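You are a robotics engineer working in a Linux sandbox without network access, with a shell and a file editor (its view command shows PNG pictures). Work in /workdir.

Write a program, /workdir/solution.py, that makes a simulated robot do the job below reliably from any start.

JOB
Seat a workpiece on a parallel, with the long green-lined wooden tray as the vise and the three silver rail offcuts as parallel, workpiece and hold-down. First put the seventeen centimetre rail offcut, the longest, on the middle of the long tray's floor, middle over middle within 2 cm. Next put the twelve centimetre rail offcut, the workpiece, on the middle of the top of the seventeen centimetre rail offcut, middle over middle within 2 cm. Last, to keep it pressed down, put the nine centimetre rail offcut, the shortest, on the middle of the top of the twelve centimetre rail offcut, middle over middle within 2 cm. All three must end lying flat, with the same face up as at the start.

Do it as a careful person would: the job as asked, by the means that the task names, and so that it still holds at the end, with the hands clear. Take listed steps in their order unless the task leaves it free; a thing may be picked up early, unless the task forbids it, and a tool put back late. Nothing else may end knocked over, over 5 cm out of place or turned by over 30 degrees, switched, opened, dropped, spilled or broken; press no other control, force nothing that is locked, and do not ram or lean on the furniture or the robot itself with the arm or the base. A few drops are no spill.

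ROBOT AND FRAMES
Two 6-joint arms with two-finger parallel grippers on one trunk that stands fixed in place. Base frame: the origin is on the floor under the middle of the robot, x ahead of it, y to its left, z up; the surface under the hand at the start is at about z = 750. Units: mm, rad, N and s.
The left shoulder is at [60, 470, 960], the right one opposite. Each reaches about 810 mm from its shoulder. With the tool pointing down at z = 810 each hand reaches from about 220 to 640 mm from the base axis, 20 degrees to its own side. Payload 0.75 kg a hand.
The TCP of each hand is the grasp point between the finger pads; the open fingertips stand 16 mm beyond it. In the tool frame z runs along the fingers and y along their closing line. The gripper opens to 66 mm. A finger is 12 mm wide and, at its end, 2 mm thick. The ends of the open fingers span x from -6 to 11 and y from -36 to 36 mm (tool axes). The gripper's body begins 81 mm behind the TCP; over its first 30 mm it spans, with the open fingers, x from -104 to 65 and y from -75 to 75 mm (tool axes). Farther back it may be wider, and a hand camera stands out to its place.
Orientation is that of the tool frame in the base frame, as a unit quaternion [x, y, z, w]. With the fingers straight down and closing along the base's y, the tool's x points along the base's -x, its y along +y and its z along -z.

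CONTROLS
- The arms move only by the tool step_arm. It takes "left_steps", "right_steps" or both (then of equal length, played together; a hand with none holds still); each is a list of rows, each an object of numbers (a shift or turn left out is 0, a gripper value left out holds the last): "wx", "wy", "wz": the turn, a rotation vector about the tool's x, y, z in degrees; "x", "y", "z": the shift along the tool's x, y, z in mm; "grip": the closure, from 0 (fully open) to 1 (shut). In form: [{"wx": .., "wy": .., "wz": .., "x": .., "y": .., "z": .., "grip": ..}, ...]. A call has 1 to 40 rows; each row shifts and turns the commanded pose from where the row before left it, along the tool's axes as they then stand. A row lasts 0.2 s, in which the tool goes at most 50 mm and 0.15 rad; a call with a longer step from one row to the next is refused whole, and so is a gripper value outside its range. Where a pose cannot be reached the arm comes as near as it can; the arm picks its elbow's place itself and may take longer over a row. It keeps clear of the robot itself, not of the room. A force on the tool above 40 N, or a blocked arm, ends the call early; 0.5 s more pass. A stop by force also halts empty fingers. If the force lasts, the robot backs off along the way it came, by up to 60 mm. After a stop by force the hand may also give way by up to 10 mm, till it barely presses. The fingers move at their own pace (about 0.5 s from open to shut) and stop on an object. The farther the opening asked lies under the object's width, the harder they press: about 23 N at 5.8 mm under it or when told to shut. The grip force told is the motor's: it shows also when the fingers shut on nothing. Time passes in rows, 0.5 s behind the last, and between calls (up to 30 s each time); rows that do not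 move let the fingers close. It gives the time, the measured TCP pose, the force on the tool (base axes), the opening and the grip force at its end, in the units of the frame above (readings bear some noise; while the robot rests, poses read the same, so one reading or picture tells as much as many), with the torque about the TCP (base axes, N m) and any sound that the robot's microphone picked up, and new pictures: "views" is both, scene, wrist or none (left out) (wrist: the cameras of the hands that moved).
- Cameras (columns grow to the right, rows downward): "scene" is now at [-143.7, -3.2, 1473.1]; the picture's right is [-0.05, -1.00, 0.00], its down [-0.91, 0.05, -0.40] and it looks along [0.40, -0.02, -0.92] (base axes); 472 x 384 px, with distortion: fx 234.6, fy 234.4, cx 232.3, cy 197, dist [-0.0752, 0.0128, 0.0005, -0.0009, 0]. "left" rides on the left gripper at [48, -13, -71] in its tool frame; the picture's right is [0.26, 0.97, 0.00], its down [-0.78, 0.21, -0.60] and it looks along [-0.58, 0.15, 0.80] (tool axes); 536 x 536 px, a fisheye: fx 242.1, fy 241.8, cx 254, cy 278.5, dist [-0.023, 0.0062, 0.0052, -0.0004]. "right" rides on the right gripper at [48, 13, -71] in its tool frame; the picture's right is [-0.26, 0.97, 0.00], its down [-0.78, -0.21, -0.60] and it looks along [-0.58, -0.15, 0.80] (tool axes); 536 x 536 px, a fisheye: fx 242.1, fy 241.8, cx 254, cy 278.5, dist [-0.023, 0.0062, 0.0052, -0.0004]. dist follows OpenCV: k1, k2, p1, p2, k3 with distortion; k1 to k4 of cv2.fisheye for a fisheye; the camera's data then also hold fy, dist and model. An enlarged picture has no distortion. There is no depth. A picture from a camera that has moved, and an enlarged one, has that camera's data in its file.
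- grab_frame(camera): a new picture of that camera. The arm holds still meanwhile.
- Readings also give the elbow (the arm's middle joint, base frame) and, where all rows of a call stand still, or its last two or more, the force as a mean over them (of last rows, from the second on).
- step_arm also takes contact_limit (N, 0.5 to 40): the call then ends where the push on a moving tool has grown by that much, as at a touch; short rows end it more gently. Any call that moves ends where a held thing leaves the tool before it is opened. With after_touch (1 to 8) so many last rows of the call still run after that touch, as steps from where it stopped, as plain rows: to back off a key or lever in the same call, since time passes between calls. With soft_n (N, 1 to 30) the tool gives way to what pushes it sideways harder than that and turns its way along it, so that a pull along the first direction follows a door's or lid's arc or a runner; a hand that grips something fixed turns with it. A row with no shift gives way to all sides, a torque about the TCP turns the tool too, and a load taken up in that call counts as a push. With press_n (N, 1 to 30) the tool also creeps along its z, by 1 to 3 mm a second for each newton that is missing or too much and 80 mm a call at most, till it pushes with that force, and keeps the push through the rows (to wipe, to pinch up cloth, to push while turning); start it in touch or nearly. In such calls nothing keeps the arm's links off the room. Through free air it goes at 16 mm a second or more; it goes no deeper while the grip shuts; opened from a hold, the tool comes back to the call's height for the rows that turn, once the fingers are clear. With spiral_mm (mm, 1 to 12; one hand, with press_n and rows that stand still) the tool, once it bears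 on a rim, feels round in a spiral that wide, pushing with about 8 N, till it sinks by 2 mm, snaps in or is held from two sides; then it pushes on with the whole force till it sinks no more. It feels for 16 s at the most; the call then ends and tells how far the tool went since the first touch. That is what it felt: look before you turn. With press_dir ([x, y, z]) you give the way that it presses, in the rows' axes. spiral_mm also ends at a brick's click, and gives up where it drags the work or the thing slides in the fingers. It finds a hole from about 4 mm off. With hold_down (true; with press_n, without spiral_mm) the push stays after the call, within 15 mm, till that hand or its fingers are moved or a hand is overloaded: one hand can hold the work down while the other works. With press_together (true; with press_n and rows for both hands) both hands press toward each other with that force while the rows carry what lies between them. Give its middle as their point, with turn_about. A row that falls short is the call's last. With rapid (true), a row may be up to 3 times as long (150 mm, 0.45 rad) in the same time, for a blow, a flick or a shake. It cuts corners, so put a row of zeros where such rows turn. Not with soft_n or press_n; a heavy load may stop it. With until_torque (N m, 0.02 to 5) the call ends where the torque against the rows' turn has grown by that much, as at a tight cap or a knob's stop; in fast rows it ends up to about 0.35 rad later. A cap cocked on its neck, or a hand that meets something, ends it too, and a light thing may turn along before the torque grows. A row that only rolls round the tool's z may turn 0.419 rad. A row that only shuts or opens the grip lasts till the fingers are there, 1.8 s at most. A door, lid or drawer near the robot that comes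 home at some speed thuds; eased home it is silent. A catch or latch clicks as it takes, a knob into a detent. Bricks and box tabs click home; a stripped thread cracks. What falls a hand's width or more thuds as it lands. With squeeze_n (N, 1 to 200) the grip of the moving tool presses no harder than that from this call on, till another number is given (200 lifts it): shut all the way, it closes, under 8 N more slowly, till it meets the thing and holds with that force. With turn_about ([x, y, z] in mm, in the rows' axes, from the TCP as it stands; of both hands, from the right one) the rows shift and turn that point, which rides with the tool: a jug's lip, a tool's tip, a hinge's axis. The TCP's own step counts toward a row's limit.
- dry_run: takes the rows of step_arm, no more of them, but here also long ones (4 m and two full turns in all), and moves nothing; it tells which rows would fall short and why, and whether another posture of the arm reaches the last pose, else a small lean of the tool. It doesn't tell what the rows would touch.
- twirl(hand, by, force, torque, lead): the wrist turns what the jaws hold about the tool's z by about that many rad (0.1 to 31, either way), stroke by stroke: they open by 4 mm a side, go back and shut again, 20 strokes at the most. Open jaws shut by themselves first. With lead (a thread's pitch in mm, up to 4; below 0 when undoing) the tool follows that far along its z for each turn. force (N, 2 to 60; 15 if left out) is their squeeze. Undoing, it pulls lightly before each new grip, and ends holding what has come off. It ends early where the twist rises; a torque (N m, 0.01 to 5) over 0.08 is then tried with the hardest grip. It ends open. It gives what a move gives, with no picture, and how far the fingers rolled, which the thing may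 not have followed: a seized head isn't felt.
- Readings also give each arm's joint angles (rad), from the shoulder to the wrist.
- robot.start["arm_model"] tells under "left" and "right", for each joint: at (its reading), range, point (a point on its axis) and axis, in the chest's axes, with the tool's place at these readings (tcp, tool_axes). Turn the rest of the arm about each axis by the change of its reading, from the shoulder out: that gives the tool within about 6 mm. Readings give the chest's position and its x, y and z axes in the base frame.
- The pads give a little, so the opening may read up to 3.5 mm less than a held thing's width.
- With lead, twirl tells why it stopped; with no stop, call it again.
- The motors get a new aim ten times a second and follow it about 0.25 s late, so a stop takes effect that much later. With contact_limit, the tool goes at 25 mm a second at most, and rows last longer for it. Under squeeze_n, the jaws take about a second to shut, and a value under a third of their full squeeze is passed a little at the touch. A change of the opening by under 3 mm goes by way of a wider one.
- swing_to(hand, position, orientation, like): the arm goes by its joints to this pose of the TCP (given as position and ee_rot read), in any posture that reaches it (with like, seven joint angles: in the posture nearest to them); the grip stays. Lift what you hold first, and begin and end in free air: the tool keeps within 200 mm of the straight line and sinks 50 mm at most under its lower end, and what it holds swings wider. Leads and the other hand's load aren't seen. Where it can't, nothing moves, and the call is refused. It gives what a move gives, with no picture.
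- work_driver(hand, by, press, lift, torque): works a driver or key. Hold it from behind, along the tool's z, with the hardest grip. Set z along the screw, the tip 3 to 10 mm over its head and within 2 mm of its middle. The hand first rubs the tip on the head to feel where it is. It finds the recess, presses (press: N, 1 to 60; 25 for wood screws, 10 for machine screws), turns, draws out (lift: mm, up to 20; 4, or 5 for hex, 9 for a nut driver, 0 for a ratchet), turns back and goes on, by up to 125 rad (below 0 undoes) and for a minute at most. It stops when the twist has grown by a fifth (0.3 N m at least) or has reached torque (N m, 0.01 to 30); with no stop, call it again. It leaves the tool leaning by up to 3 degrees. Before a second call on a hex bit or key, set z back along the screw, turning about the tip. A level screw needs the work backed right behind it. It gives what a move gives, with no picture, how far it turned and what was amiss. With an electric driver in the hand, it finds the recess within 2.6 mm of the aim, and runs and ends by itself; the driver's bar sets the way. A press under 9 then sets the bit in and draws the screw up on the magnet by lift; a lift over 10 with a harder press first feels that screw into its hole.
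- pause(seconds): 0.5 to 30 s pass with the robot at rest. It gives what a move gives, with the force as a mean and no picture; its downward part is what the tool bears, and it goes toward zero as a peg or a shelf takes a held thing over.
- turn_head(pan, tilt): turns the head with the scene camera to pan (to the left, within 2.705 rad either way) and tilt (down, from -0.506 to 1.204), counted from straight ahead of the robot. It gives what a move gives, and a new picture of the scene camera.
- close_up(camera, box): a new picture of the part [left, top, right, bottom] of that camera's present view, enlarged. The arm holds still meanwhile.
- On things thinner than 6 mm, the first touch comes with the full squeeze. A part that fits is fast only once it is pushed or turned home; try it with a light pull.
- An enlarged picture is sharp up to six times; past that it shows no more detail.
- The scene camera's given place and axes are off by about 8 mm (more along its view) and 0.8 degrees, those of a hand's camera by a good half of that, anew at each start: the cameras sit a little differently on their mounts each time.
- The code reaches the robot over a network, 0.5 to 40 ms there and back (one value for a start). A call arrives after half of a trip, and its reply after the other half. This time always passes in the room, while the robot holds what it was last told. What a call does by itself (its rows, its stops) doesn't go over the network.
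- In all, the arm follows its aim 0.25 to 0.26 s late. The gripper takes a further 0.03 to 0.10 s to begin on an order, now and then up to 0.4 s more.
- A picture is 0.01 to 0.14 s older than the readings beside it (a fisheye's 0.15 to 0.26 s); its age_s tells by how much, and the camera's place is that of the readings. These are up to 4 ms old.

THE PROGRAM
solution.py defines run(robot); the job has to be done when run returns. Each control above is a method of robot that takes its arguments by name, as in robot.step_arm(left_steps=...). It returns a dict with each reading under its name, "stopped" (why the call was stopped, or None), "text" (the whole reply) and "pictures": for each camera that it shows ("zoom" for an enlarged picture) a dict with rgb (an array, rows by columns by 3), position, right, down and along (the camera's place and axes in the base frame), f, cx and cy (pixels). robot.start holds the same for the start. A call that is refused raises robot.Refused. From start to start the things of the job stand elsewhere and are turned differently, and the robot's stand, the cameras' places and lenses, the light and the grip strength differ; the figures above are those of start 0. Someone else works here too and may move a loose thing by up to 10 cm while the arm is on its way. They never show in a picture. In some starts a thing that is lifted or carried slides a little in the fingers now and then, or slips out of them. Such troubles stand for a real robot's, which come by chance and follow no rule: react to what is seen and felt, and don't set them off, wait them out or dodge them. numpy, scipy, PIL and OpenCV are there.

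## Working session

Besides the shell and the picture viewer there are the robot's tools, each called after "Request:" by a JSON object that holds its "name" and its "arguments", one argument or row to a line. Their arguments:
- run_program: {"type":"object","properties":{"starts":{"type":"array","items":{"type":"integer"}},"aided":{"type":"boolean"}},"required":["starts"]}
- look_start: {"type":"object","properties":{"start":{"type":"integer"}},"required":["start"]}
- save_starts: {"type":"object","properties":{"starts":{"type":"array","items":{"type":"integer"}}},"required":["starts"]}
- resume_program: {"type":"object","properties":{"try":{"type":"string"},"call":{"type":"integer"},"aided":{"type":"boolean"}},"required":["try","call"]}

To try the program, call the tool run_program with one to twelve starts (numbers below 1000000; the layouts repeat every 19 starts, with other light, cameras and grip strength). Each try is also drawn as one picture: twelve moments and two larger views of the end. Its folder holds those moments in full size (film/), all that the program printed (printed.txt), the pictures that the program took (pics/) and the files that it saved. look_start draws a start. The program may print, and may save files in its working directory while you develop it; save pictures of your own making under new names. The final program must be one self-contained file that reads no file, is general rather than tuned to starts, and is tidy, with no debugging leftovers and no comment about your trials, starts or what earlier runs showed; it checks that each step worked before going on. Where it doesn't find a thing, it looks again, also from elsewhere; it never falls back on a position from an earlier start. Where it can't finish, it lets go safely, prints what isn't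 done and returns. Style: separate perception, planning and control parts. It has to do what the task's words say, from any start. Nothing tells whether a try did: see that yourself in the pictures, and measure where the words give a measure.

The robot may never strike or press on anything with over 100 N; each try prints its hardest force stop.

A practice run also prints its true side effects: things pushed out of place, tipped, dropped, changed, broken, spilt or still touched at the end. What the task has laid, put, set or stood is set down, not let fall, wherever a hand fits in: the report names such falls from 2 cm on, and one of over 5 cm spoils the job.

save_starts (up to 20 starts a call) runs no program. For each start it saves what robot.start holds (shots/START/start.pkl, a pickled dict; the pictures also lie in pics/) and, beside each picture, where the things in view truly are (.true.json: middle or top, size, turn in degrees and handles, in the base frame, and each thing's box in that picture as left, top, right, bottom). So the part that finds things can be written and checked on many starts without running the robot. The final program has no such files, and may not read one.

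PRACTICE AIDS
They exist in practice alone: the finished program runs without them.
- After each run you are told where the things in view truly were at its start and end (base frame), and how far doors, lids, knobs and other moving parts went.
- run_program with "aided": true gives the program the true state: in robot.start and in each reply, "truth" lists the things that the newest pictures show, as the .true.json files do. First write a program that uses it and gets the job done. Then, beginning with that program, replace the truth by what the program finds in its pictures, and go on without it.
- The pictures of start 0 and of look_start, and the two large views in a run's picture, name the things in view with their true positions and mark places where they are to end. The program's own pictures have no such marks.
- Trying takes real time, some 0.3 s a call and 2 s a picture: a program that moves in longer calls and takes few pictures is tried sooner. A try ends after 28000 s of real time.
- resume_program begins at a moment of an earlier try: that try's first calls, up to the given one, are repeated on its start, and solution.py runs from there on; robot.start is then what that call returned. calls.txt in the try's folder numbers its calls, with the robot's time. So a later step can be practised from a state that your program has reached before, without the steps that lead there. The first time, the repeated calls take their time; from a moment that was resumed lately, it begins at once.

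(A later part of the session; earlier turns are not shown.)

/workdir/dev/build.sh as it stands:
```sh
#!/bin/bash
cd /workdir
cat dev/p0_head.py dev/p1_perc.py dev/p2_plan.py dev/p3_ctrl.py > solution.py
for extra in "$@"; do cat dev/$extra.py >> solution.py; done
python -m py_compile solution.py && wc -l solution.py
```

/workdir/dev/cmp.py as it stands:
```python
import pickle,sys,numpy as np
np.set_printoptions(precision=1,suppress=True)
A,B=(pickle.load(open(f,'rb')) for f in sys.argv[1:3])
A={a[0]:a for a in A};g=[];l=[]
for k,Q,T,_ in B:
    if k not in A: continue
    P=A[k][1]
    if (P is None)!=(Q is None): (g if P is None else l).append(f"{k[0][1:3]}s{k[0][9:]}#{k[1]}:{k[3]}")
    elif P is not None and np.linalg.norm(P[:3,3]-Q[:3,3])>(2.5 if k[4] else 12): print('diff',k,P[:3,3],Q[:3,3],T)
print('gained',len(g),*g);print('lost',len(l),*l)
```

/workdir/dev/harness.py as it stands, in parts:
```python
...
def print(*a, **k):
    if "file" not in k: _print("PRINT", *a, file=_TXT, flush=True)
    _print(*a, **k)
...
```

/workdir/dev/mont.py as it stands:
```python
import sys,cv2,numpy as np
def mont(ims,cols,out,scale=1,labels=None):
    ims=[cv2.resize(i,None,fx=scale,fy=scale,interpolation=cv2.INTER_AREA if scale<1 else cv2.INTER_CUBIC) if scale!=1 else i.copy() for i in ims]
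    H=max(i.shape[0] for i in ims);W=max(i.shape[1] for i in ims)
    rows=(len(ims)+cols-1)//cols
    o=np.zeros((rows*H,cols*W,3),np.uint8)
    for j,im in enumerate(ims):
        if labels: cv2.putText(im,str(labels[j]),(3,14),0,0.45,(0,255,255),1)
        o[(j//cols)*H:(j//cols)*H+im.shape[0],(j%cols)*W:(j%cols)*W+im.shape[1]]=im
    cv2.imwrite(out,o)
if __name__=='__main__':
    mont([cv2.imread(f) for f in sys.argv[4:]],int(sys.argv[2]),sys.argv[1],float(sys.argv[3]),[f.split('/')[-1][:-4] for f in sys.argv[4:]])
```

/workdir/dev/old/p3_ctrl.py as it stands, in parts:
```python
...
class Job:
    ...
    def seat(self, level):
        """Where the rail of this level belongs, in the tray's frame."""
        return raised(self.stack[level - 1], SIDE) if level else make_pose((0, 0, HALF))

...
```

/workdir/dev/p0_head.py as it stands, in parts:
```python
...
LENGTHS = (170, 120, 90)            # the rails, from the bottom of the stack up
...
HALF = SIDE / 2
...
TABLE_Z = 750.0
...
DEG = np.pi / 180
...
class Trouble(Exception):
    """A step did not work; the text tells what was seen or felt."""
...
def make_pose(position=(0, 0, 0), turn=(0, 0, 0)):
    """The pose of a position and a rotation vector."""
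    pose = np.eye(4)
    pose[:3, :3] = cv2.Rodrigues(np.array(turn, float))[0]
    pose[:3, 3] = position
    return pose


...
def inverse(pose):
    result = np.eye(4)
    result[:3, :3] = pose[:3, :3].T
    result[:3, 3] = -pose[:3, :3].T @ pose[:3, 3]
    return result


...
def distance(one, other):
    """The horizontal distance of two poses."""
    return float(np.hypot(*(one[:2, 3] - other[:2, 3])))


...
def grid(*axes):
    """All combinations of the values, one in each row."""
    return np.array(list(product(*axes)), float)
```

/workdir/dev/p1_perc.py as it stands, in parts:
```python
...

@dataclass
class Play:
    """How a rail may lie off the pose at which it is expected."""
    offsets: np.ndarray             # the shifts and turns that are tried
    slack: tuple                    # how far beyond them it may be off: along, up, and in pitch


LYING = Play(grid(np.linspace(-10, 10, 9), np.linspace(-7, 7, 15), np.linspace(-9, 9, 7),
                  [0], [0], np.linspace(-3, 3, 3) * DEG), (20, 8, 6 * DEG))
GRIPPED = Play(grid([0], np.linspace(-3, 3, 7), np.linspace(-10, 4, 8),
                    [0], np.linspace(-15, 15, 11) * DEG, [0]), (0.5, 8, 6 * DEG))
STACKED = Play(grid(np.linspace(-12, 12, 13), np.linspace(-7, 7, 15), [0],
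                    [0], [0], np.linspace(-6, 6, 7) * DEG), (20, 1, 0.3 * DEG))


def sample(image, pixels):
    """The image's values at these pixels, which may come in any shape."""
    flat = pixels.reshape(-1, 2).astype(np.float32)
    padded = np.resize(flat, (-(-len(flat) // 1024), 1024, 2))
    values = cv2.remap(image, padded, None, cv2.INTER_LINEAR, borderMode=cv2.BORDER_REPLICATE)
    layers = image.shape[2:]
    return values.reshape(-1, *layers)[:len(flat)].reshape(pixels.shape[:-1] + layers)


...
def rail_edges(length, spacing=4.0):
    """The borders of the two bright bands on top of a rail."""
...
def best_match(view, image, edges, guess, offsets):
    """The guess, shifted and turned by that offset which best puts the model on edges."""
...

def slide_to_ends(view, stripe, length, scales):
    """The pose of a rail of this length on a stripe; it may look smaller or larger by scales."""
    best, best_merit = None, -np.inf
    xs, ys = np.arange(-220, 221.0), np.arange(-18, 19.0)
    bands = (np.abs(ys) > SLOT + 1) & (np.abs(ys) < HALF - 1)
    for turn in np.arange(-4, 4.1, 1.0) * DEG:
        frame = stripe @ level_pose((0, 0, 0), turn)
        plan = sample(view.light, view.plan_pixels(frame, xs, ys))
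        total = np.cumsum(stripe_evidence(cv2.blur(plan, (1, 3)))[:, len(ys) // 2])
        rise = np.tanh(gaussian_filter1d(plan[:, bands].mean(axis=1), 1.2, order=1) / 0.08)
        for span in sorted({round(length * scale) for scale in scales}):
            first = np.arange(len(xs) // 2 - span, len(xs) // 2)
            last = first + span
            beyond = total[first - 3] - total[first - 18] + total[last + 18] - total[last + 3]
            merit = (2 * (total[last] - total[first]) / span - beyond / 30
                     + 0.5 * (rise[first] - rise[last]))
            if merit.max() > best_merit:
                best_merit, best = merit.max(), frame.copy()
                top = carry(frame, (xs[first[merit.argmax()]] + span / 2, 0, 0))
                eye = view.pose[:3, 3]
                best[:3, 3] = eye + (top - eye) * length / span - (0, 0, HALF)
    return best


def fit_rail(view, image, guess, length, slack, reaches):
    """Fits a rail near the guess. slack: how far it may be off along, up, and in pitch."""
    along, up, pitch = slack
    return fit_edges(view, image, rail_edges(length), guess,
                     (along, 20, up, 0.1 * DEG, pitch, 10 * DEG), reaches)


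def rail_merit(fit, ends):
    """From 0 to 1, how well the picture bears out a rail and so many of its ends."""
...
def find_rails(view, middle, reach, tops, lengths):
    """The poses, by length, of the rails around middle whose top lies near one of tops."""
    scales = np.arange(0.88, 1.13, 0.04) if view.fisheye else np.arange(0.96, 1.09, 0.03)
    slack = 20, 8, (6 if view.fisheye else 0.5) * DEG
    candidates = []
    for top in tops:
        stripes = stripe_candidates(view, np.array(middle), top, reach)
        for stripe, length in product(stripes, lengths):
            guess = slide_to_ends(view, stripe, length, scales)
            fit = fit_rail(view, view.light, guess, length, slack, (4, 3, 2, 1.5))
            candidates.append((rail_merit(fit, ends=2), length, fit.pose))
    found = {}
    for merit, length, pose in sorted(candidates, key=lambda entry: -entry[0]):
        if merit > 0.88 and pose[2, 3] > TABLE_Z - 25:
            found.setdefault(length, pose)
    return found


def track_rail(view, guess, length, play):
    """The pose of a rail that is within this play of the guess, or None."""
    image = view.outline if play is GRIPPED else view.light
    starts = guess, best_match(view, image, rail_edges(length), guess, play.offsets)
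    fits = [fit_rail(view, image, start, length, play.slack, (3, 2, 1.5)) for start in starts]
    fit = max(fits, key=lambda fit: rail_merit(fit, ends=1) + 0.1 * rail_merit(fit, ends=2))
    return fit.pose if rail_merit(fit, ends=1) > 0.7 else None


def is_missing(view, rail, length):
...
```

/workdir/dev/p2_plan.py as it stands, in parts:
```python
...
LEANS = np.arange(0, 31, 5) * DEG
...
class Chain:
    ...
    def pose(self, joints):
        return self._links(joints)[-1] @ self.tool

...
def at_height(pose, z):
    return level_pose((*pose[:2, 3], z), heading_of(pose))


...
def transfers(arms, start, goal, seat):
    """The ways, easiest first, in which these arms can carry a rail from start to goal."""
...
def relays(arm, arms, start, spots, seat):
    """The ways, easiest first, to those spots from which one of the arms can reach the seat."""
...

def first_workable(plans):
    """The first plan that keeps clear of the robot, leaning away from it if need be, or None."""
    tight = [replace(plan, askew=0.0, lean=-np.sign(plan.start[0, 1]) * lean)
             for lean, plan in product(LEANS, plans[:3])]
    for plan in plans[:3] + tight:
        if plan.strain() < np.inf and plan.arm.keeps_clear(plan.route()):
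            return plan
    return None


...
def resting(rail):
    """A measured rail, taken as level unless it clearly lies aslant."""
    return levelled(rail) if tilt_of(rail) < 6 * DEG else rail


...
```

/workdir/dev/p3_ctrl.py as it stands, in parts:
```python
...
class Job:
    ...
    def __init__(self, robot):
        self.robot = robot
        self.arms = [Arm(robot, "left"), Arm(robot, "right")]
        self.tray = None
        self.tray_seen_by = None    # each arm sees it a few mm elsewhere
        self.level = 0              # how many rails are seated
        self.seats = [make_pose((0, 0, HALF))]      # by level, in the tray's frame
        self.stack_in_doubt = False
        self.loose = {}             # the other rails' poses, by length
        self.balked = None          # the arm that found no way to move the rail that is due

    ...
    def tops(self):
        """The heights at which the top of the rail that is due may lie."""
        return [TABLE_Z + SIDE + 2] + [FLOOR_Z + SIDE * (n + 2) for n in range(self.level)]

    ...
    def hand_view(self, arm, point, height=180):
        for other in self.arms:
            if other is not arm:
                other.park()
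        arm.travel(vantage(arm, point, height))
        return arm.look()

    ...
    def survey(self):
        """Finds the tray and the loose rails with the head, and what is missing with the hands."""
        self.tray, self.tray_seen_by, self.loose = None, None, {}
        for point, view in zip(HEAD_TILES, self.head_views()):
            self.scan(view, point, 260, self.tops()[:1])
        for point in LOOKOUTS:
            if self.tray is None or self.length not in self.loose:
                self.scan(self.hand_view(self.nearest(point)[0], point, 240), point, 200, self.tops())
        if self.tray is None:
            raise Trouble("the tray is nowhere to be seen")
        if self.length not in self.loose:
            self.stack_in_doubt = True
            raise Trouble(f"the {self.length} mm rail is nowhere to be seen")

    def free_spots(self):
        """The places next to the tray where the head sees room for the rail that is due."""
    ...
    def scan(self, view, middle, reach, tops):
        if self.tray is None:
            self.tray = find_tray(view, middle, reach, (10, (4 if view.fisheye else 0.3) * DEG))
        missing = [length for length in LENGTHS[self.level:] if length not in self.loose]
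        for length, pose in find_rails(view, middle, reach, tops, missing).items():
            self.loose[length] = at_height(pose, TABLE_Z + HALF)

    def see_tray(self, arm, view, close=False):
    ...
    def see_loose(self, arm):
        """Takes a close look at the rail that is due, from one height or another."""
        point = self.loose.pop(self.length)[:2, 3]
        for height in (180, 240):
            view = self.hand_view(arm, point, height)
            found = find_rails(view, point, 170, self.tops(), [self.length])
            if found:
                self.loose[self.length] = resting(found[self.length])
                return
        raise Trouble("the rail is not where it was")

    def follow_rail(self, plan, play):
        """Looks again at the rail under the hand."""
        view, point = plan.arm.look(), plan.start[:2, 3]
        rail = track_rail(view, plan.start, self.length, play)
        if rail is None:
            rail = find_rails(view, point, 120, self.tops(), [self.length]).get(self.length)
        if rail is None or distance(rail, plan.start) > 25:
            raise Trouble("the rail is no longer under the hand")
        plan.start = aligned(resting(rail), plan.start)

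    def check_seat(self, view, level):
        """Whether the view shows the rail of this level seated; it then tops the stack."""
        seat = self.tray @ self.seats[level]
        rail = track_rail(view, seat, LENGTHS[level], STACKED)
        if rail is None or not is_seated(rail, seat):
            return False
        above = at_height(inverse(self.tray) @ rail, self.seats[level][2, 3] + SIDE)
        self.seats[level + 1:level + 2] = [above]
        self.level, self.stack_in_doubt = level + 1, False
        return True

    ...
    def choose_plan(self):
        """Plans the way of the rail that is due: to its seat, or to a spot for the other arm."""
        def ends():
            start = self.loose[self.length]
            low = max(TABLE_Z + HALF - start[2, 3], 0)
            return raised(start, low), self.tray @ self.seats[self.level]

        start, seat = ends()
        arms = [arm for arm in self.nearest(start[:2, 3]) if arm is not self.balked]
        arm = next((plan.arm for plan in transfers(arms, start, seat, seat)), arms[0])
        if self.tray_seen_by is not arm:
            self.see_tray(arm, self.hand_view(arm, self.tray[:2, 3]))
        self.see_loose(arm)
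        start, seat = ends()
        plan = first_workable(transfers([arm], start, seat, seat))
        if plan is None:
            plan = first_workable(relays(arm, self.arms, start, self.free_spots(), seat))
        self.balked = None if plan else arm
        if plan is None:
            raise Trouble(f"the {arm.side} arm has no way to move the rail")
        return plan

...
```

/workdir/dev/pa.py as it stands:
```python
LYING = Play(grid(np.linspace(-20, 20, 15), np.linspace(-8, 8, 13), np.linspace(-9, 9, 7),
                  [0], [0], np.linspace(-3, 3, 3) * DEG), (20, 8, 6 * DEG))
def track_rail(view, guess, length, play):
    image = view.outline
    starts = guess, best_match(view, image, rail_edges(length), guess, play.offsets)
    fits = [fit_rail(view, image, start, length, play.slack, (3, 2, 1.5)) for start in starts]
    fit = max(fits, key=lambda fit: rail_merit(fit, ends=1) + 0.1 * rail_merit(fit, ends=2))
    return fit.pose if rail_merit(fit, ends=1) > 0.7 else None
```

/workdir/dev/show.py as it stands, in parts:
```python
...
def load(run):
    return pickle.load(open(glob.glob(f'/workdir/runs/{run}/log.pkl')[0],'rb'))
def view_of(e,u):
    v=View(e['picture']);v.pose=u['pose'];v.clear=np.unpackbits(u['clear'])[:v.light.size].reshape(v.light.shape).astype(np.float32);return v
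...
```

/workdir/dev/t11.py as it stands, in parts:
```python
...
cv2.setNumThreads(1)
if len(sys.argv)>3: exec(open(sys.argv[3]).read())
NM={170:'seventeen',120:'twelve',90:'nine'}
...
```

```bash
cd /workdir/dev && cat > t12.py <<'E'
from show import *
from multiprocessing import Pool
cv2.setNumThreads(1)
NM={170:'seventeen',120:'twelve',90:'nine'}
runs=sorted(p.split('/')[-2] for p in glob.glob('/workdir/runs/0*/log.pkl') if p.split('/')[-2]>='009')
def one(run):
    L=load(run);out=[]
    for i,e in enumerate(L[:60]):
        us=[u for u in e['uses'] if u['kind']=='tray' and u['result'] is not None]
        if not us or any(u.get('held') for u in e['uses']) or e['picture'].get('model')!='fisheye': continue
        u=us[-1];v=view_of(e,u);tray=u['result'];T=u['truth']
        if 'capture' not in T: continue
        c=np.array(T['capture']['centre'])
        top=-1
        for lv,l in enumerate(LENGTHS):
            t=T.get(NM[l])
            if t and np.hypot(*(np.array(t['centre'])-c)[:2])<20 and abs(t['centre'][2]-767.5-25*lv)<3: top=lv
            else: break
        for lv,l in enumerate(LENGTHS):
            if lv<top: continue
            g=tray@make_pose((0,0,HALF+25*lv));row=[]
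            for im in (v.light,v.outline):
                st=g,best_match(v,im,rail_edges(l),g,STACKED.offsets)
                f=max((fit_rail(v,im,s,l,STACKED.slack,(3,2,1.5)) for s in st),key=lambda f:rail_merit(f,1)+.1*rail_merit(f,2))
                h=fit_rail(v,im,f.pose,l,(20,15,.3*DEG),(4,3,2,1.5))
                row.append([rail_merit(f,1),f.support['side'],f.support['slot'],min(f.support['front'],f.support['back']),(inverse(g)@h.pose)[2,3],h.support['side']])
            out.append((run,i,lv,top,round(v.pose[2,3]-780-25*lv),np.array(row)))
    return out
with Pool(2) as p: R=sum(p.map(one,runs,1),[])
np.set_printoptions(precision=2,suppress=True,linewidth=200)
for name,sel in (('true',[r for r in R if r[2]==r[3]]),('false',[r for r in R if r[2]>r[3]])):
    A=np.array([r[5] for r in sel]);print(name,len(sel))
    for k in (0,1): print(' ',['light','outline'][k],'min',A[:,k].min(0),'p5',np.percentile(A[:,k],5,axis=0),'max',A[:,k].max(0))
    for r in sorted(sel,key=lambda r:r[5][0,0]*(1 if name=='true' else -1))[:10]: print('   ',r[:5],*r[5])
E
python t12.py
```

```text
true 67
  light min [ 0.91  0.9   0.76  0.   -2.58  0.72] p5 [ 0.93  0.97  0.77  0.25 -1.01  0.97] max [1.   1.   1.   1.   5.17 1.  ]
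  outline min [ 0.91  0.86  0.74  0.   -2.58  0.74] p5 [ 0.93  0.97  0.76  0.25 -1.01  0.97] max [1.   1.   1.   1.   5.18 1.  ]
    ('013_start3', 32, 1, 1, 204) [ 0.91  1.    1.    0.5  -0.8   1.  ] [ 1.    1.    1.    0.25 -0.17  1.  ]
    ('012_start0', 29, 1, 1, 147) [0.91 0.95 0.79 0.62 5.17 0.72] [0.91 0.95 0.79 0.62 5.18 0.74]
    ('012_start9', 26, 1, 1, 143) [ 0.92  0.98  0.76  0.5  -0.92  0.98] [ 0.92  0.98  0.76  0.5  -0.92  0.98]
    ('012_start2', 32, 1, 1, 169) [0.93 1.   0.76 0.62 1.18 1.  ] [0.93 1.   0.76 0.62 1.18 1.  ]
    ('012_start9', 32, 1, 1, 192) [ 0.93  1.    0.76  0.75 -0.43  1.  ] [ 0.93  1.    0.76  0.75 -0.4   1.  ]
    ('012_start9', 38, 1, 1, 189) [0.93 1.   0.76 0.88 0.23 1.  ] [0.92 1.   0.74 0.88 0.25 1.  ]
    ('013_start3', 40, 2, 2, 138) [ 0.94  1.    0.79  0.62 -1.05  1.  ] [ 0.94  1.    0.79  0.62 -1.05  1.  ]
    ('013_start1', 28, 1, 1, 137) [0.94 1.   0.9  0.5  0.09 1.  ] [0.94 1.   0.9  0.5  0.11 1.  ]
    ('011_start0', 44, 1, 1, 159) [0.94 1.   0.79 1.   0.22 1.  ] [0.93 1.   0.78 1.   0.24 1.  ]
    ('012_start9', 46, 2, 2, 129) [0.94 0.9  0.95 0.   0.56 0.9 ] [0.94 0.86 1.   1.   0.67 0.86]
false 160
  light min [  0.     0.     0.     0.   -49.35   0.  ] p5 [  0.     0.     0.     0.   -25.76   0.  ] max [ 0.79  0.88  1.    0.25 54.44  1.  ]
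  outline min [  0.     0.     0.     0.   -49.33   0.  ] p5 [  0.     0.     0.     0.   -25.53   0.  ] max [ 0.79  0.95  1.    0.25 55.74  1.  ]
    ('013_start10', 25, 1, 0, 186) [  0.79   0.59   0.93   0.25 -24.23   1.  ] [  0.79   0.59   0.93   0.25 -24.23   1.  ]
    ('013_start1', 29, 2, 1, 167) [  0.72   0.86   0.5    0.   -24.28   1.  ] [  0.72   0.86   0.5    0.   -24.28   1.  ]
    ('012_start9', 37, 2, 1, 237) [ 0.67  0.88  0.5   0.25 -2.34  0.86] [ 0.66  0.86  0.5   0.25 -2.43  0.86]
    ('012_start18', 20, 1, 0, 172) [ 0.62  0.5   0.5   0.12 -2.72  0.5 ] [0.   0.34 0.24 0.25 6.49 0.17]
    ('012_start2', 12, 2, 0, 71) [ 0.62  0.5   0.48  0.   -5.21  0.5 ] [ 0.    0.5   0.5   0.   -7.79  0.5 ]
    ('013_start17', 13, 2, 0, 92) [0.61 0.5  0.45 0.   3.58 0.5 ] [ 0.75  0.5   0.93  0.   -0.16  0.5 ]
    ('012_start2', 32, 2, 1, 144) [  0.59   0.5    0.5    0.12 -24.02   1.  ] [0.55 0.55 0.5  0.25 9.28 0.93]
    ('012_start0', 14, 1, 0, 113) [  0.49   0.5    0.14   0.   -25.08   1.  ] [ 0.    0.02  0.67  0.   22.93  0.47]
    ('012_start9', 38, 2, 1, 164) [  0.48   0.5    0.24   0.   -22.01   1.  ] [  0.48   0.5    0.24   0.   -22.01   1.  ]
    ('011_start2', 4, 1, -1, 178) [0.47 0.5  0.   0.   0.01 0.5 ] [0.47 0.5  0.   0.   0.01 0.5 ]
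```

```bash
cd /workdir/dev && cat > t13.py <<'E'
from show import *
from multiprocessing import Pool
cv2.setNumThreads(1)
exec(open('pa.py').read())
runs=sorted(p.split('/')[-2] for p in glob.glob('/workdir/runs/0*/log.pkl') if p.split('/')[-2]>='009')
def one(run):
    L=load(run);out=[]
    for i,e in enumerate(L[:60]):
        for u in e['uses']:
            if u['kind']!='track' or u.get('stub'): continue
            if not u['held'] and any(w['kind']=='tray' for w in e['uses']): continue
            v=view_of(e,u);l=u['length'];play=GRIPPED if u['held'] else LYING;im=v.outline
            for shift in (0,35,-35):
                if shift and (u['result'] is None or i%2): continue
                g=u['guess']@make_pose((shift,0,0))
                st=g,best_match(v,im,rail_edges(l),g,play.offsets)
                f=max((fit_rail(v,im,s,l,play.slack,(3,2,1.5)) for s in st),key=lambda f:rail_merit(f,1)+.1*rail_merit(f,2))
                ends=[f.support[k] for k in('front','back') if f.shown[k]>.4]
                out.append((run,i,u['held'],shift,u['result'] is not None,round(rail_merit(f,1),2),round(min(ends,default=-1),2),len(ends)))
    return out
with Pool(2) as p: R=sum(p.map(one,runs,1),[])
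for held in (False,True):
    S=[r for r in R if r[2]==held and r[3]==0];print('held',held,len(S))
    for r in S:
        if r[5]<.85 or r[6]<.7: print('  ',r)
    S=[r for r in R if r[2]==held and r[3]];print(' shifted',len(S),'pass .7:',sum(r[5]>.7 for r in S),'pass .8:',sum(r[5]>.8 for r in S),'all ends',sum(r[5]>.8 and r[6]>=.5 for r in S))
E
python t13.py
cat > pb.py <<'E'
_fr=fit_rail
def fit_rail(view,image,*a): return _fr(view,view.outline,*a)
import inspect
src=open('p1_perc.py').read();src=src[src.index('def slide_to_ends'):src.index('def fit_rail')]
exec(src.replace("0.5 * (rise[first] - rise[last])","0.5 * (np.maximum(rise, -0.5 * rise)[first] + np.maximum(-rise, 0.5 * rise)[last])"))
E
python t11.py find /tmp/fa.pkl; python t11.py find /tmp/fb.pkl pb.py; python cmp.py /tmp/fa.pkl /tmp/fb.pkl
```

```text
held False 168
   ('009_start4', 6, False, 0, False, 0.0, np.float64(0.0), 2)
   ('012_start0', 16, False, 0, False, 0.0, np.float64(0.0), 2)
   ('012_start16', 8, False, 0, True, np.float64(0.83), np.float64(0.0), 2)
   ('012_start16', 9, False, 0, True, 0.0, np.float64(0.12), 2)
   ('012_start16', 18, False, 0, True, np.float64(0.92), np.float64(0.0), 2)
   ('012_start16', 19, False, 0, True, np.float64(0.8), np.float64(1.0), 2)
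   ('012_start16', 20, False, 0, True, np.float64(0.95), np.float64(0.25), 2)
   ('012_start16', 43, False, 0, True, np.float64(0.91), np.float64(0.25), 2)
   ('012_start16', 44, False, 0, True, 0.0, np.float64(0.12), 2)
   ('012_start18', 33, False, 0, False, 0.0, np.float64(0.0), 2)
   ('012_start18', 49, False, 0, False, 0.0, np.float64(0.12), 2)
   ('013_start1', 6, False, 0, False, 0.0, np.float64(0.0), 2)
   ('013_start10', 36, False, 0, False, 0.0, np.float64(0.0), 2)
   ('013_start12', 6, False, 0, False, 0.0, np.float64(0.0), 2)
   ('013_start16', 7, False, 0, False, 0.0, np.float64(0.0), 2)
 shifted 152 pass .7: 62 pass .8: 58 all ends 38
held True 166
   ('009_start0', 29, True, 0, True, np.float64(0.96), np.float64(0.0), 2)
   ('009_start0', 51, True, 0, True, np.float64(0.99), np.float64(0.62), 2)
   ('011_start0', 20, True, 0, True, np.float64(1.0), np.float64(0.0), 2)
   ('011_start0', 22, True, 0, True, np.float64(1.0), np.float64(0.0), 2)
   ('011_start0', 49, True, 0, True, np.float64(0.97), np.float64(0.0), 2)
   ('012_start0', 12, True, 0, True, np.float64(1.0), np.float64(0.0), 2)
   ('012_start2', 50, True, 0, True, np.float64(0.97), np.float64(0.67), 2)
   ('012_start9', 43, True, 0, True, np.float64(0.98), np.float64(0.0), 2)
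   ('013_start10', 23, True, 0, True, np.float64(0.98), np.float64(0.67), 2)
   ('013_start16', 17, True, 0, True, np.float64(1.0), np.float64(0.0), 2)
   ('013_start16', 18, True, 0, True, np.float64(1.0), np.float64(0.0), 2)
 shifted 166 pass .7: 13 pass .8: 4 all ends 0
687 found 247 false 10 time 1.34
  FALSE ('011_start16', 28, 0, 170, True) [205.  -32.6 764.6] [206.0, -70.0, 763.0]
  FALSE ('012_start16', 4, 0, 170, True) [201.9 -29.7 765.5] [206.0, -70.0, 763.0]
  FALSE ('012_start16', 14, 0, 170, True) [202.1 -29.9 765.5] [206.0, -70.0, 763.0]
  FALSE ('012_start16', 25, 0, 170, True) [202.  -30.1 765.2] [206.0, -70.0, 763.0]
  FALSE ('012_start16', 39, 0, 170, True) [202.4 -30.6 765.5] [206.0, -70.0, 763.0]
  FALSE ('012_start16', 49, 0, 170, True) [202.3 -30.6 765.7] [206.0, -70.0, 763.0]
  FALSE ('013_start12', 24, 0, 170, False) [ 573.  -507.4  730.5] [433.0, -44.0, 768.0]
  FALSE ('013_start12', 31, 0, 170, False) [ 530.2 -470.2  775.6] [433.0, -44.0, 768.0]
  FALSE ('013_start12', 38, 0, 170, False) [ 529.1 -469.7  776.7] [433.0, -44.0, 768.0]
  FALSE ('013_start16', 4, 0, 170, True) [201.8 -29.9 765.3] [206.0, -70.0, 763.0]
687 found 247 false 10 time 1.3
  FALSE ('011_start16', 28, 0, 170, True) [205.  -32.6 764.6] [206.0, -70.0, 763.0]
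  FALSE ('012_start16', 4, 0, 170, True) [201.9 -29.7 765.5] [206.0, -70.0, 763.0]
  FALSE ('012_start16', 14, 0, 170, True) [202.1 -29.9 765.5] [206.0, -70.0, 763.0]
  FALSE ('012_start16', 25, 0, 170, True) [202.  -30.1 765.2] [206.0, -70.0, 763.0]
  FALSE ('012_start16', 39, 0, 170, True) [202.4 -30.6 765.5] [206.0, -70.0, 763.0]
  FALSE ('012_start16', 49, 0, 170, True) [202.3 -30.6 765.7] [206.0, -70.0, 763.0]
  FALSE ('013_start12', 24, 0, 170, False) [ 573.  -507.4  730.5] [433.0, -44.0, 768.0]
  FALSE ('013_start12', 31, 0, 170, False) [ 530.2 -470.2  775.6] [433.0, -44.0, 768.0]
  FALSE ('013_start12', 38, 0, 170, False) [ 529.1 -469.7  776.7] [433.0, -44.0, 768.0]
  FALSE ('013_start16', 4, 0, 170, True) [201.8 -29.9 765.3] [206.0, -70.0, 763.0]
gained 0
lost 0
```

```bash
cd /workdir/dev && sed -i 's/exec(open(sys.argv\[3\]).read())/exec(open(sys.argv[3]).read(),find_rails.__globals__);from show import */' t11.py && cat > t13.py <<'E'
from show import *
import show
from multiprocessing import Pool
cv2.setNumThreads(1)
exec(open('pa.py').read())
runs=sorted(p.split('/')[-2] for p in glob.glob('/workdir/runs/0*/log.pkl') if p.split('/')[-2]>='009')
VAR=[('light',.05),('light',.08),('outline',.05),('outline',.08),('outline',.11)]
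def one(run):
    L=load(run);out=[]
    for i,e in enumerate(L[:60]):
        for u in e['uses']:
            if u['kind']!='track' or u.get('stub') or u['held'] or any(w['kind']=='tray' for w in e['uses']): continue
            v=view_of(e,u);l=u['length'];play=LYING
            if v.pose[2,3]<860: continue
            ref=u['result']
            if ref is None and run=='013_start12' and l==120: ref=track_rail(v,u['guess'],l,LYING)
            if ref is None: continue
            for shift in (0,45,-45):
              g=(ref if shift else u['guess'])@make_pose((shift,0,0));bm={}
              for k,(name,faint) in enumerate(VAR):
                im=getattr(v,name);show.FAINTEST_EDGE=faint
                if name not in bm: bm[name]=best_match(v,im,rail_edges(l),g,play.offsets)
                f=max((fit_rail(v,im,s,l,play.slack,(3,2,1.5)) for s in (g,bm[name])),key=lambda f:rail_merit(f,1)+.1*rail_merit(f,2))
                out.append((k,shift,rail_merit(f,1),np.linalg.norm((f.pose-ref)[:3,3]),run,i))
    return out
with Pool(2) as p: R=sum(p.map(one,runs,1),[])
for k,var in enumerate(VAR):
    T=[r for r in R if r[0]==k and not r[1]];F=[r for r in R if r[0]==k and r[1] and r[3]>8]
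    print(var,len(T),'true worst',np.sort([r[2] for r in T])[:8].round(2)*100,'off>3',[(r[4],r[5],round(r[3])) for r in T if r[3]>3 and r[2]>.7],len(F),'false pass',[sum(r[2]>t for r in F) for t in (.7,.8,.85,.9)])
E
python t13.py; python t11.py find /tmp/fb.pkl pb.py | grep -v start16; python cmp.py /tmp/fa.pkl /tmp/fb.pkl
```

```text
('light', 0.05) 107 true worst [85. 89. 89. 89. 90. 90. 90. 91.] off>3 [('013_start12', 56, 3)] 214 false pass [np.int64(20), np.int64(14), np.int64(11), np.int64(7)]
('light', 0.08) 107 true worst [85. 88. 88. 89. 89. 90. 90. 90.] off>3 [] 214 false pass [np.int64(19), np.int64(14), np.int64(10), np.int64(7)]
('outline', 0.05) 107 true worst [90. 94. 94. 95. 95. 96. 96. 96.] off>3 [] 214 false pass [np.int64(34), np.int64(20), np.int64(15), np.int64(6)]
('outline', 0.08) 107 true worst [88. 90. 90. 91. 92. 94. 95. 95.] off>3 [] 214 false pass [np.int64(30), np.int64(20), np.int64(13), np.int64(6)]
('outline', 0.11) 107 true worst [86. 88. 88. 89. 90. 91. 92. 92.] off>3 [] 214 false pass [np.int64(25), np.int64(15), np.int64(10), np.int64(6)]
687 found 249 false 8 time 1.25
  FALSE ('013_start12', 24, 0, 170, False) [ 572.7 -507.2  730.7] [433.0, -44.0, 768.0]
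gained 4 13s12#21:120 13s12#28:120 13s12#35:120 13s12#56:120
lost 2 13s12#31:170 13s12#38:170
```

```bash
cd /workdir/dev && python - <<'E'
def sub(s,a,b):
    assert s.count(a)==1,(s.count(a),a)
    return s.replace(a,b)
s=open('p1_perc.py').read()
a=s.index('@dataclass\nclass Play'); b=s.index('def sample(')
s=s[:a]+'''@dataclass
class Play:
    """How a rail may lie off the pose at which it is expected."""
    offsets: np.ndarray             # the shifts and turns that are tried
    slack: tuple                    # how far beyond them it may be off: along, up, and in pitch


LYING = Play(grid(np.linspace(-20, 20, 15), np.linspace(-9, 9, 15), np.linspace(-9, 9, 7),
                  [0], [0], np.linspace(-3, 3, 3) * DEG), (20, 8, 6 * DEG))
GRIPPED = Play(grid([0], np.linspace(-3, 3, 7), np.linspace(-10, 4, 8),
                    [0], np.linspace(-15, 15, 11) * DEG, [0]), (0.5, 8, 6 * DEG))
STACKED = Play(grid(np.linspace(-12, 12, 13), np.linspace(-7, 7, 15), [0],
                    [0], [0], np.linspace(-6, 6, 7) * DEG), (20, 1, 0.3 * DEG))


'''+s[b:]
s=sub(s,'''            merit = (2 * (total[last] - total[first]) / span - beyond / 30
                     + 0.5 * (rise[first] - rise[last]))''','''            ends = np.maximum(rise, -rise / 2)[first] + np.maximum(-rise, rise / 2)[last]
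            merit = 2 * (total[last] - total[first]) / span - beyond / 30 + ends / 2''')
s=sub(s,"fit = fit_rail(view, view.light, guess, length, slack, (4, 3, 2, 1.5))","fit = fit_rail(view, view.outline, guess, length, slack, (4, 3, 2, 1.5))")
s=sub(s,'''    return fit.pose if rail_merit(fit, ends=1) > 0.7 else None

''','''    return fit.pose if rail_merit(fit, ends=1) > (0.85 if play is STACKED else 0.78) else None


def find_stacked(view, seat, length):
    """The pose of a rail on this seat, or None.

    From above, the rail below looks much the same; but a fit that may sink goes down to it.
    """
    rail = track_rail(view, seat, length, STACKED)
    if rail is None:
        return None
    free = fit_rail(view, view.light, rail, length, (20, 15, 0.3 * DEG), (4, 3, 2, 1.5))
    return rail if abs(free.pose[2, 3] - seat[2, 3]) < HALF else None

''')
open('p1_perc.py','w').write(s)

s=open('p3_ctrl.py').read()
s=sub(s,'''        rail = track_rail(view, plan.start, self.length, play)
        if rail is None:
            rail = find_rails(view, point, 120, self.tops(), [self.length]).get(self.length)
        if rail is None or distance(rail, plan.start) > 25:
            raise Trouble("the rail is no longer under the hand")
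''','''        rail = find_rails(view, point, 120, self.tops(), [self.length]).get(self.length)
        if rail is None:
            rail = track_rail(view, plan.start, self.length, play)
        if rail is None:
            raise Trouble("the rail is not seen under the hand")
        if distance(rail, plan.start) > 25:
            self.loose[self.length] = resting(rail)
            raise Trouble("the rail lies elsewhere now")
''')
s=sub(s,"rail = track_rail(view, seat, LENGTHS[level], STACKED)","rail = find_stacked(view, seat, LENGTHS[level])")
s=sub(s,'''        self.balked = None          # the arm''','''        self.vacant = []            # where the head saw a rail and a hand found none
        self.attempts = [0] * len(LENGTHS)          # by level
        self.balked = None          # the arm''')
s=sub(s,'''            self.loose[length] = at_height(pose, TABLE_Z + HALF)
''','''            if view.fisheye or all(distance(pose, place) > 30 for place in self.vacant):
                self.loose[length] = at_height(pose, TABLE_Z + HALF)
''')
s=sub(s,'''        point = self.loose.pop(self.length)[:2, 3]
        for height in (180, 240):
            view = self.hand_view(arm, point, height)
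            found = find_rails(view, point, 170, self.tops(), [self.length])
            if found:
                self.loose[self.length] = resting(found[self.length])
                return
        raise''','''        place = self.loose.pop(self.length)
        for height in (180, 240):
            view = self.hand_view(arm, place[:2, 3], height)
            found = find_rails(view, place[:2, 3], 170, self.tops(), [self.length])
            if found:
                self.loose[self.length] = resting(found[self.length])
                return
        self.vacant.append(place)
        raise''')
s=sub(s,'''            self.stack_in_doubt = True
            raise Trouble(f"the {self.length} mm rail is nowhere''','''            self.stack_in_doubt, self.vacant = True, []
            raise Trouble(f"the {self.length} mm rail is nowhere''')
s=sub(s,'''        plan = first_workable(transfers([arm], start, seat, seat))
        if plan is None:
            plan = first_workable(relays(arm, self.arms, start, self.free_spots(), seat))
''','''        passed = self.attempts[self.level] // 2      # what fails twice is done another way
        self.attempts[self.level] += 1
        plan = first_workable(transfers([arm], start, seat, seat), passed)
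        if plan is None:
            plan = first_workable(relays(arm, self.arms, start, self.free_spots(), seat), passed)
''')
open('p3_ctrl.py','w').write(s)
s=open('p2_plan.py').read()
s=sub(s,'''def first_workable(plans):
    """The first plan that keeps clear of the robot, leaning away from it if need be, or None."""
    tight = [replace(plan, askew=0.0, lean=-np.sign(plan.start[0, 1]) * lean)
             for lean, plan in product(LEANS, plans[:3])]
    for plan in plans[:3] + tight:
''','''def first_workable(plans, passed):
    """The first plan that keeps clear of the robot, leaning away from it if need be, or None.

    So many plans are passed over and come last.
    """
    plans = list(np.roll(plans[:4], -passed))
    tight = [replace(plan, askew=0.0, lean=-np.sign(plan.start[0, 1]) * lean)
             for lean, plan in product(LEANS, plans)]
    for plan in plans + tight:
''')
open('p2_plan.py','w').write(s)
E
python -c "
import numpy as np
from dataclasses import dataclass
@dataclass
class P: a:int
print(list(np.roll([P(1),P(2),P(3)],-4)),list(np.roll([],-1)))"; cd .. && dev/build.sh harness; grep -v '^   dry' runs/013_start1/trace.txt | tail -22 | cut -c1-170
```

```text
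[P(a=2), P(a=3), P(a=1)] []
1417 solution.py
     held [ 6.1  0.6 10.7] h0.4 p-3.9
  #35 tray [342.2 -23.5 755. ] h88.2 p0.0 tilt [ 4.1 -2.8] rise -1.7 si0.66/0.56 en0.97/0.52 true [333.0, -27.0, 758.0] -180.0
   c107 t166 l at [342.7 -28.1 852.4] err [ 0.7 -0.7  1.7] dq [ 1 -4  2 -3 -5 -1] fr [-31  21  -2   6] w24.7 el1.00 F14 
   c108 t168 l at [341.3 -26.4 840.9] err [-0.7  1.   1.3] dq [ 1 -5  4 -3  3  3] fr [-29  21  -3   5] w24.7 el1.01 F6 
  #36 trackH 90 [342.2 -21.  829.6] h-92.5 p-0.6 d [-0.   0.1  0.1] si1.00/0.5 sl1.00/1.0 fr1.00/0.9 ba1.00/1.0 true [339.0, -17.0, 838.0] -179.0 TILT5
     held [ 6.1  0.7 10.6] h0.4 p-4.3
  #36 tray [342.6 -25.7 755. ] h87.7 p0.0 tilt [ 2.5 -2.7] rise 2.2 si0.74/0.69 en1.00/0.36 true [333.0, -27.0, 758.0] -180.0
  #36 stub 120 missing False d [ 3.  -3.4 -0.1] si1.00/0.3 sl1.00/0.1 fr0.00/0.0 ba1.00/1.0 len 34
   c110 t170 l at [340.8 -30.9 832.8] err [-1.3 -1.3  0.2] dq [ 3  1 -2 -1  0 -2] fr [-29  21  -3   5] w24.7 el0.97 F11 feel
   c111 t172 l at [341.5 -30.4 830.9] err [-0.7 -0.8  0.3] dq [ 4  1 -3 -5  1  5] fr [-29  21  -3   5] w24.7 el0.98 F11 feel
   c112 t173 l at [341.1 -30.6 830.7] err [-1.  -0.9  2.1] dq [ 2 -3 -2  1  3  1] fr [-29  21  -3   5] w24.7 el0.98 F5 feel
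   c113 t174 l at [341.1 -30.4 826.8] err [-1.  -0.7  0.2] dq [ 2 -1  2  1 -2  1] fr [-29  21  -3   5] w24.7 el0.98 F5 feel
   c114 t176 l at [341.  -30.2 825.7] err [-1.1 -0.5  1.1] dq [ 2 -3  3  1 -1  0] fr [-29  21  -3   5] w24.7 el0.99 F17 feel
   c115 t177 l at [341.1 -30.4 825.1] err [-1.  -0.8  2.5] dq [ 2 -2 -4  1  7  1] fr [-29  21  -3   5] w24.7 el0.98 F21 feel
   c116 l jaws 54.0 -> 53.4 at [342.  -31.5 823.9]
   c117 t180 l at [341.3 -31.  857.3] err [-0.7 -1.9  3.4] dq [ 2 -4 -4  3  1  3] fr [-29  21  -3   5] w53.4 el0.96 F8 feel
   c118 t182 l at [339.6 -28.  900.6] err [-1.6 -0.5  3.2] dq [ 3 -8  4 -1 -1  9] fr [-29  21  -3   5] w53.4 el0.92 F8 feel
  #37 tray [335.6 -31.5 755. ] h87.3 p0.0 tilt [-0.1  0.8] rise 4.5 si1.00/0.92 en1.00/1.00 true [333.0, -27.0, 758.0] -180.0
  #37 trackS 90 [340.8 -26.2 817.5] h87.2 p-0.0 d [ 4.2 -4.4 -0. ] si0.98/1.0 sl1.00/1.0 fr1.00/1.0 ba1.00/1.0 true [339.0, -21.0, 818.0] -180.0
   c120 t184 l at [337.7 -25.3 927.5] err [-3.   0.   2.4] dq [  5 -14  18  -2 -10   0] fr [-29  21  -3   5] w53.4 el0.90 F8 feel
   c122 l jaws 40.0 -> 39.6 at [ 304.9  399.6 1026.1]
PRINT Done: the three rails are stacked in the middle of the tray.
```

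```bash
cd /workdir && python dev/show.py 013_start1 1.5 35 36; grep -h ' tray \[.*tilt' runs/01[23]*/trace.txt | grep -v 'si1.00' | cut -c1-150; grep -E '#3[0-4] ' runs/013_start1/trace.txt | cut -c1-150
```

```text
  #30 tray [527.1  53.5 755. ] h88.2 p0.0 tilt [-0.3  2.8] rise 6.7 si0.97/0.43 en1.00/0.59 true [530.0, 50.0, 758.0] 0.0
  #42 tray [486.7 -27.4 755. ] h87.8 p0.0 tilt [-1.4  1.7] rise 2.3 si0.96/0.34 en1.00/0.64 true [491.0, -25.0, 758.0] -2.0
  #35 tray [342.2 -23.5 755. ] h88.2 p0.0 tilt [ 4.1 -2.8] rise -1.7 si0.66/0.56 en0.97/0.52 true [333.0, -27.0, 758.0] -180.0
  #36 tray [342.6 -25.7 755. ] h87.7 p0.0 tilt [ 2.5 -2.7] rise 2.2 si0.74/0.69 en1.00/0.36 true [333.0, -27.0, 758.0] -180.0
  #24 tray [471.3  57.9 755. ] h85.3 p0.0 tilt [-0.8 -2.5] rise -8.1 si0.95/0.41 en0.98/0.66 true [469.0, 74.0, 758.0] -3.0
  #31 tray [378.4  -0.9 755. ] h87.5 p0.0 tilt [-0.3  0.3] rise 0.2 si0.99/0.89 en1.00/0.98 true [379.0, 0.0, 758.0] 0.0
  #31 tray [ 373.2 -108.8  755. ] h83.2 p0.0 tilt [-0.7 -1.6] rise -0.1 si0.94/0.22 en1.00/0.70 true [376.0, -114.0, 758.0] -6.0
  #30 find [90] 90 [408.9 222.9 764.1] h176.5 p2.2 true [405.0, 224.0, 763.0] -90.0
  #31 trackL 90 [408.6 223.5 763.1] h-3.5 p0.0 d [-0.4  0.5 -1.1] si0.95/1.0 sl1.00/1.0 fr1.00/1.0 ba1.00/1.0 true [405.0, 224.0, 763.0] -90.0
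  #32 trackL 90 [409.  224.  763.1] h-3.6 p0.6 d [0.4 0.5 0. ] si0.79/1.0 sl1.00/1.0 fr1.00/1.0 ba1.00/1.0 true [405.0, 224.0, 763.0] -90.0
  #33 trackH 90 [409.1 224.3 763.7] h-3.9 p0.2 d [0.  0.4 0.6] si0.95/0.9 sl1.00/1.0 fr1.00/1.0 ba1.00/1.0 true [405.0, 224.0, 763.0] -90.0
  #34 trackH 90 [410.2 223.3 840.5] h-4.0 p0.2 d [ 0.7 -0.1  0.3] si0.90/0.5 sl1.00/1.0 fr1.00/0.8 ba1.00/1.0 true [406.0, 223.0, 840.0] -90.0 TILT1
```

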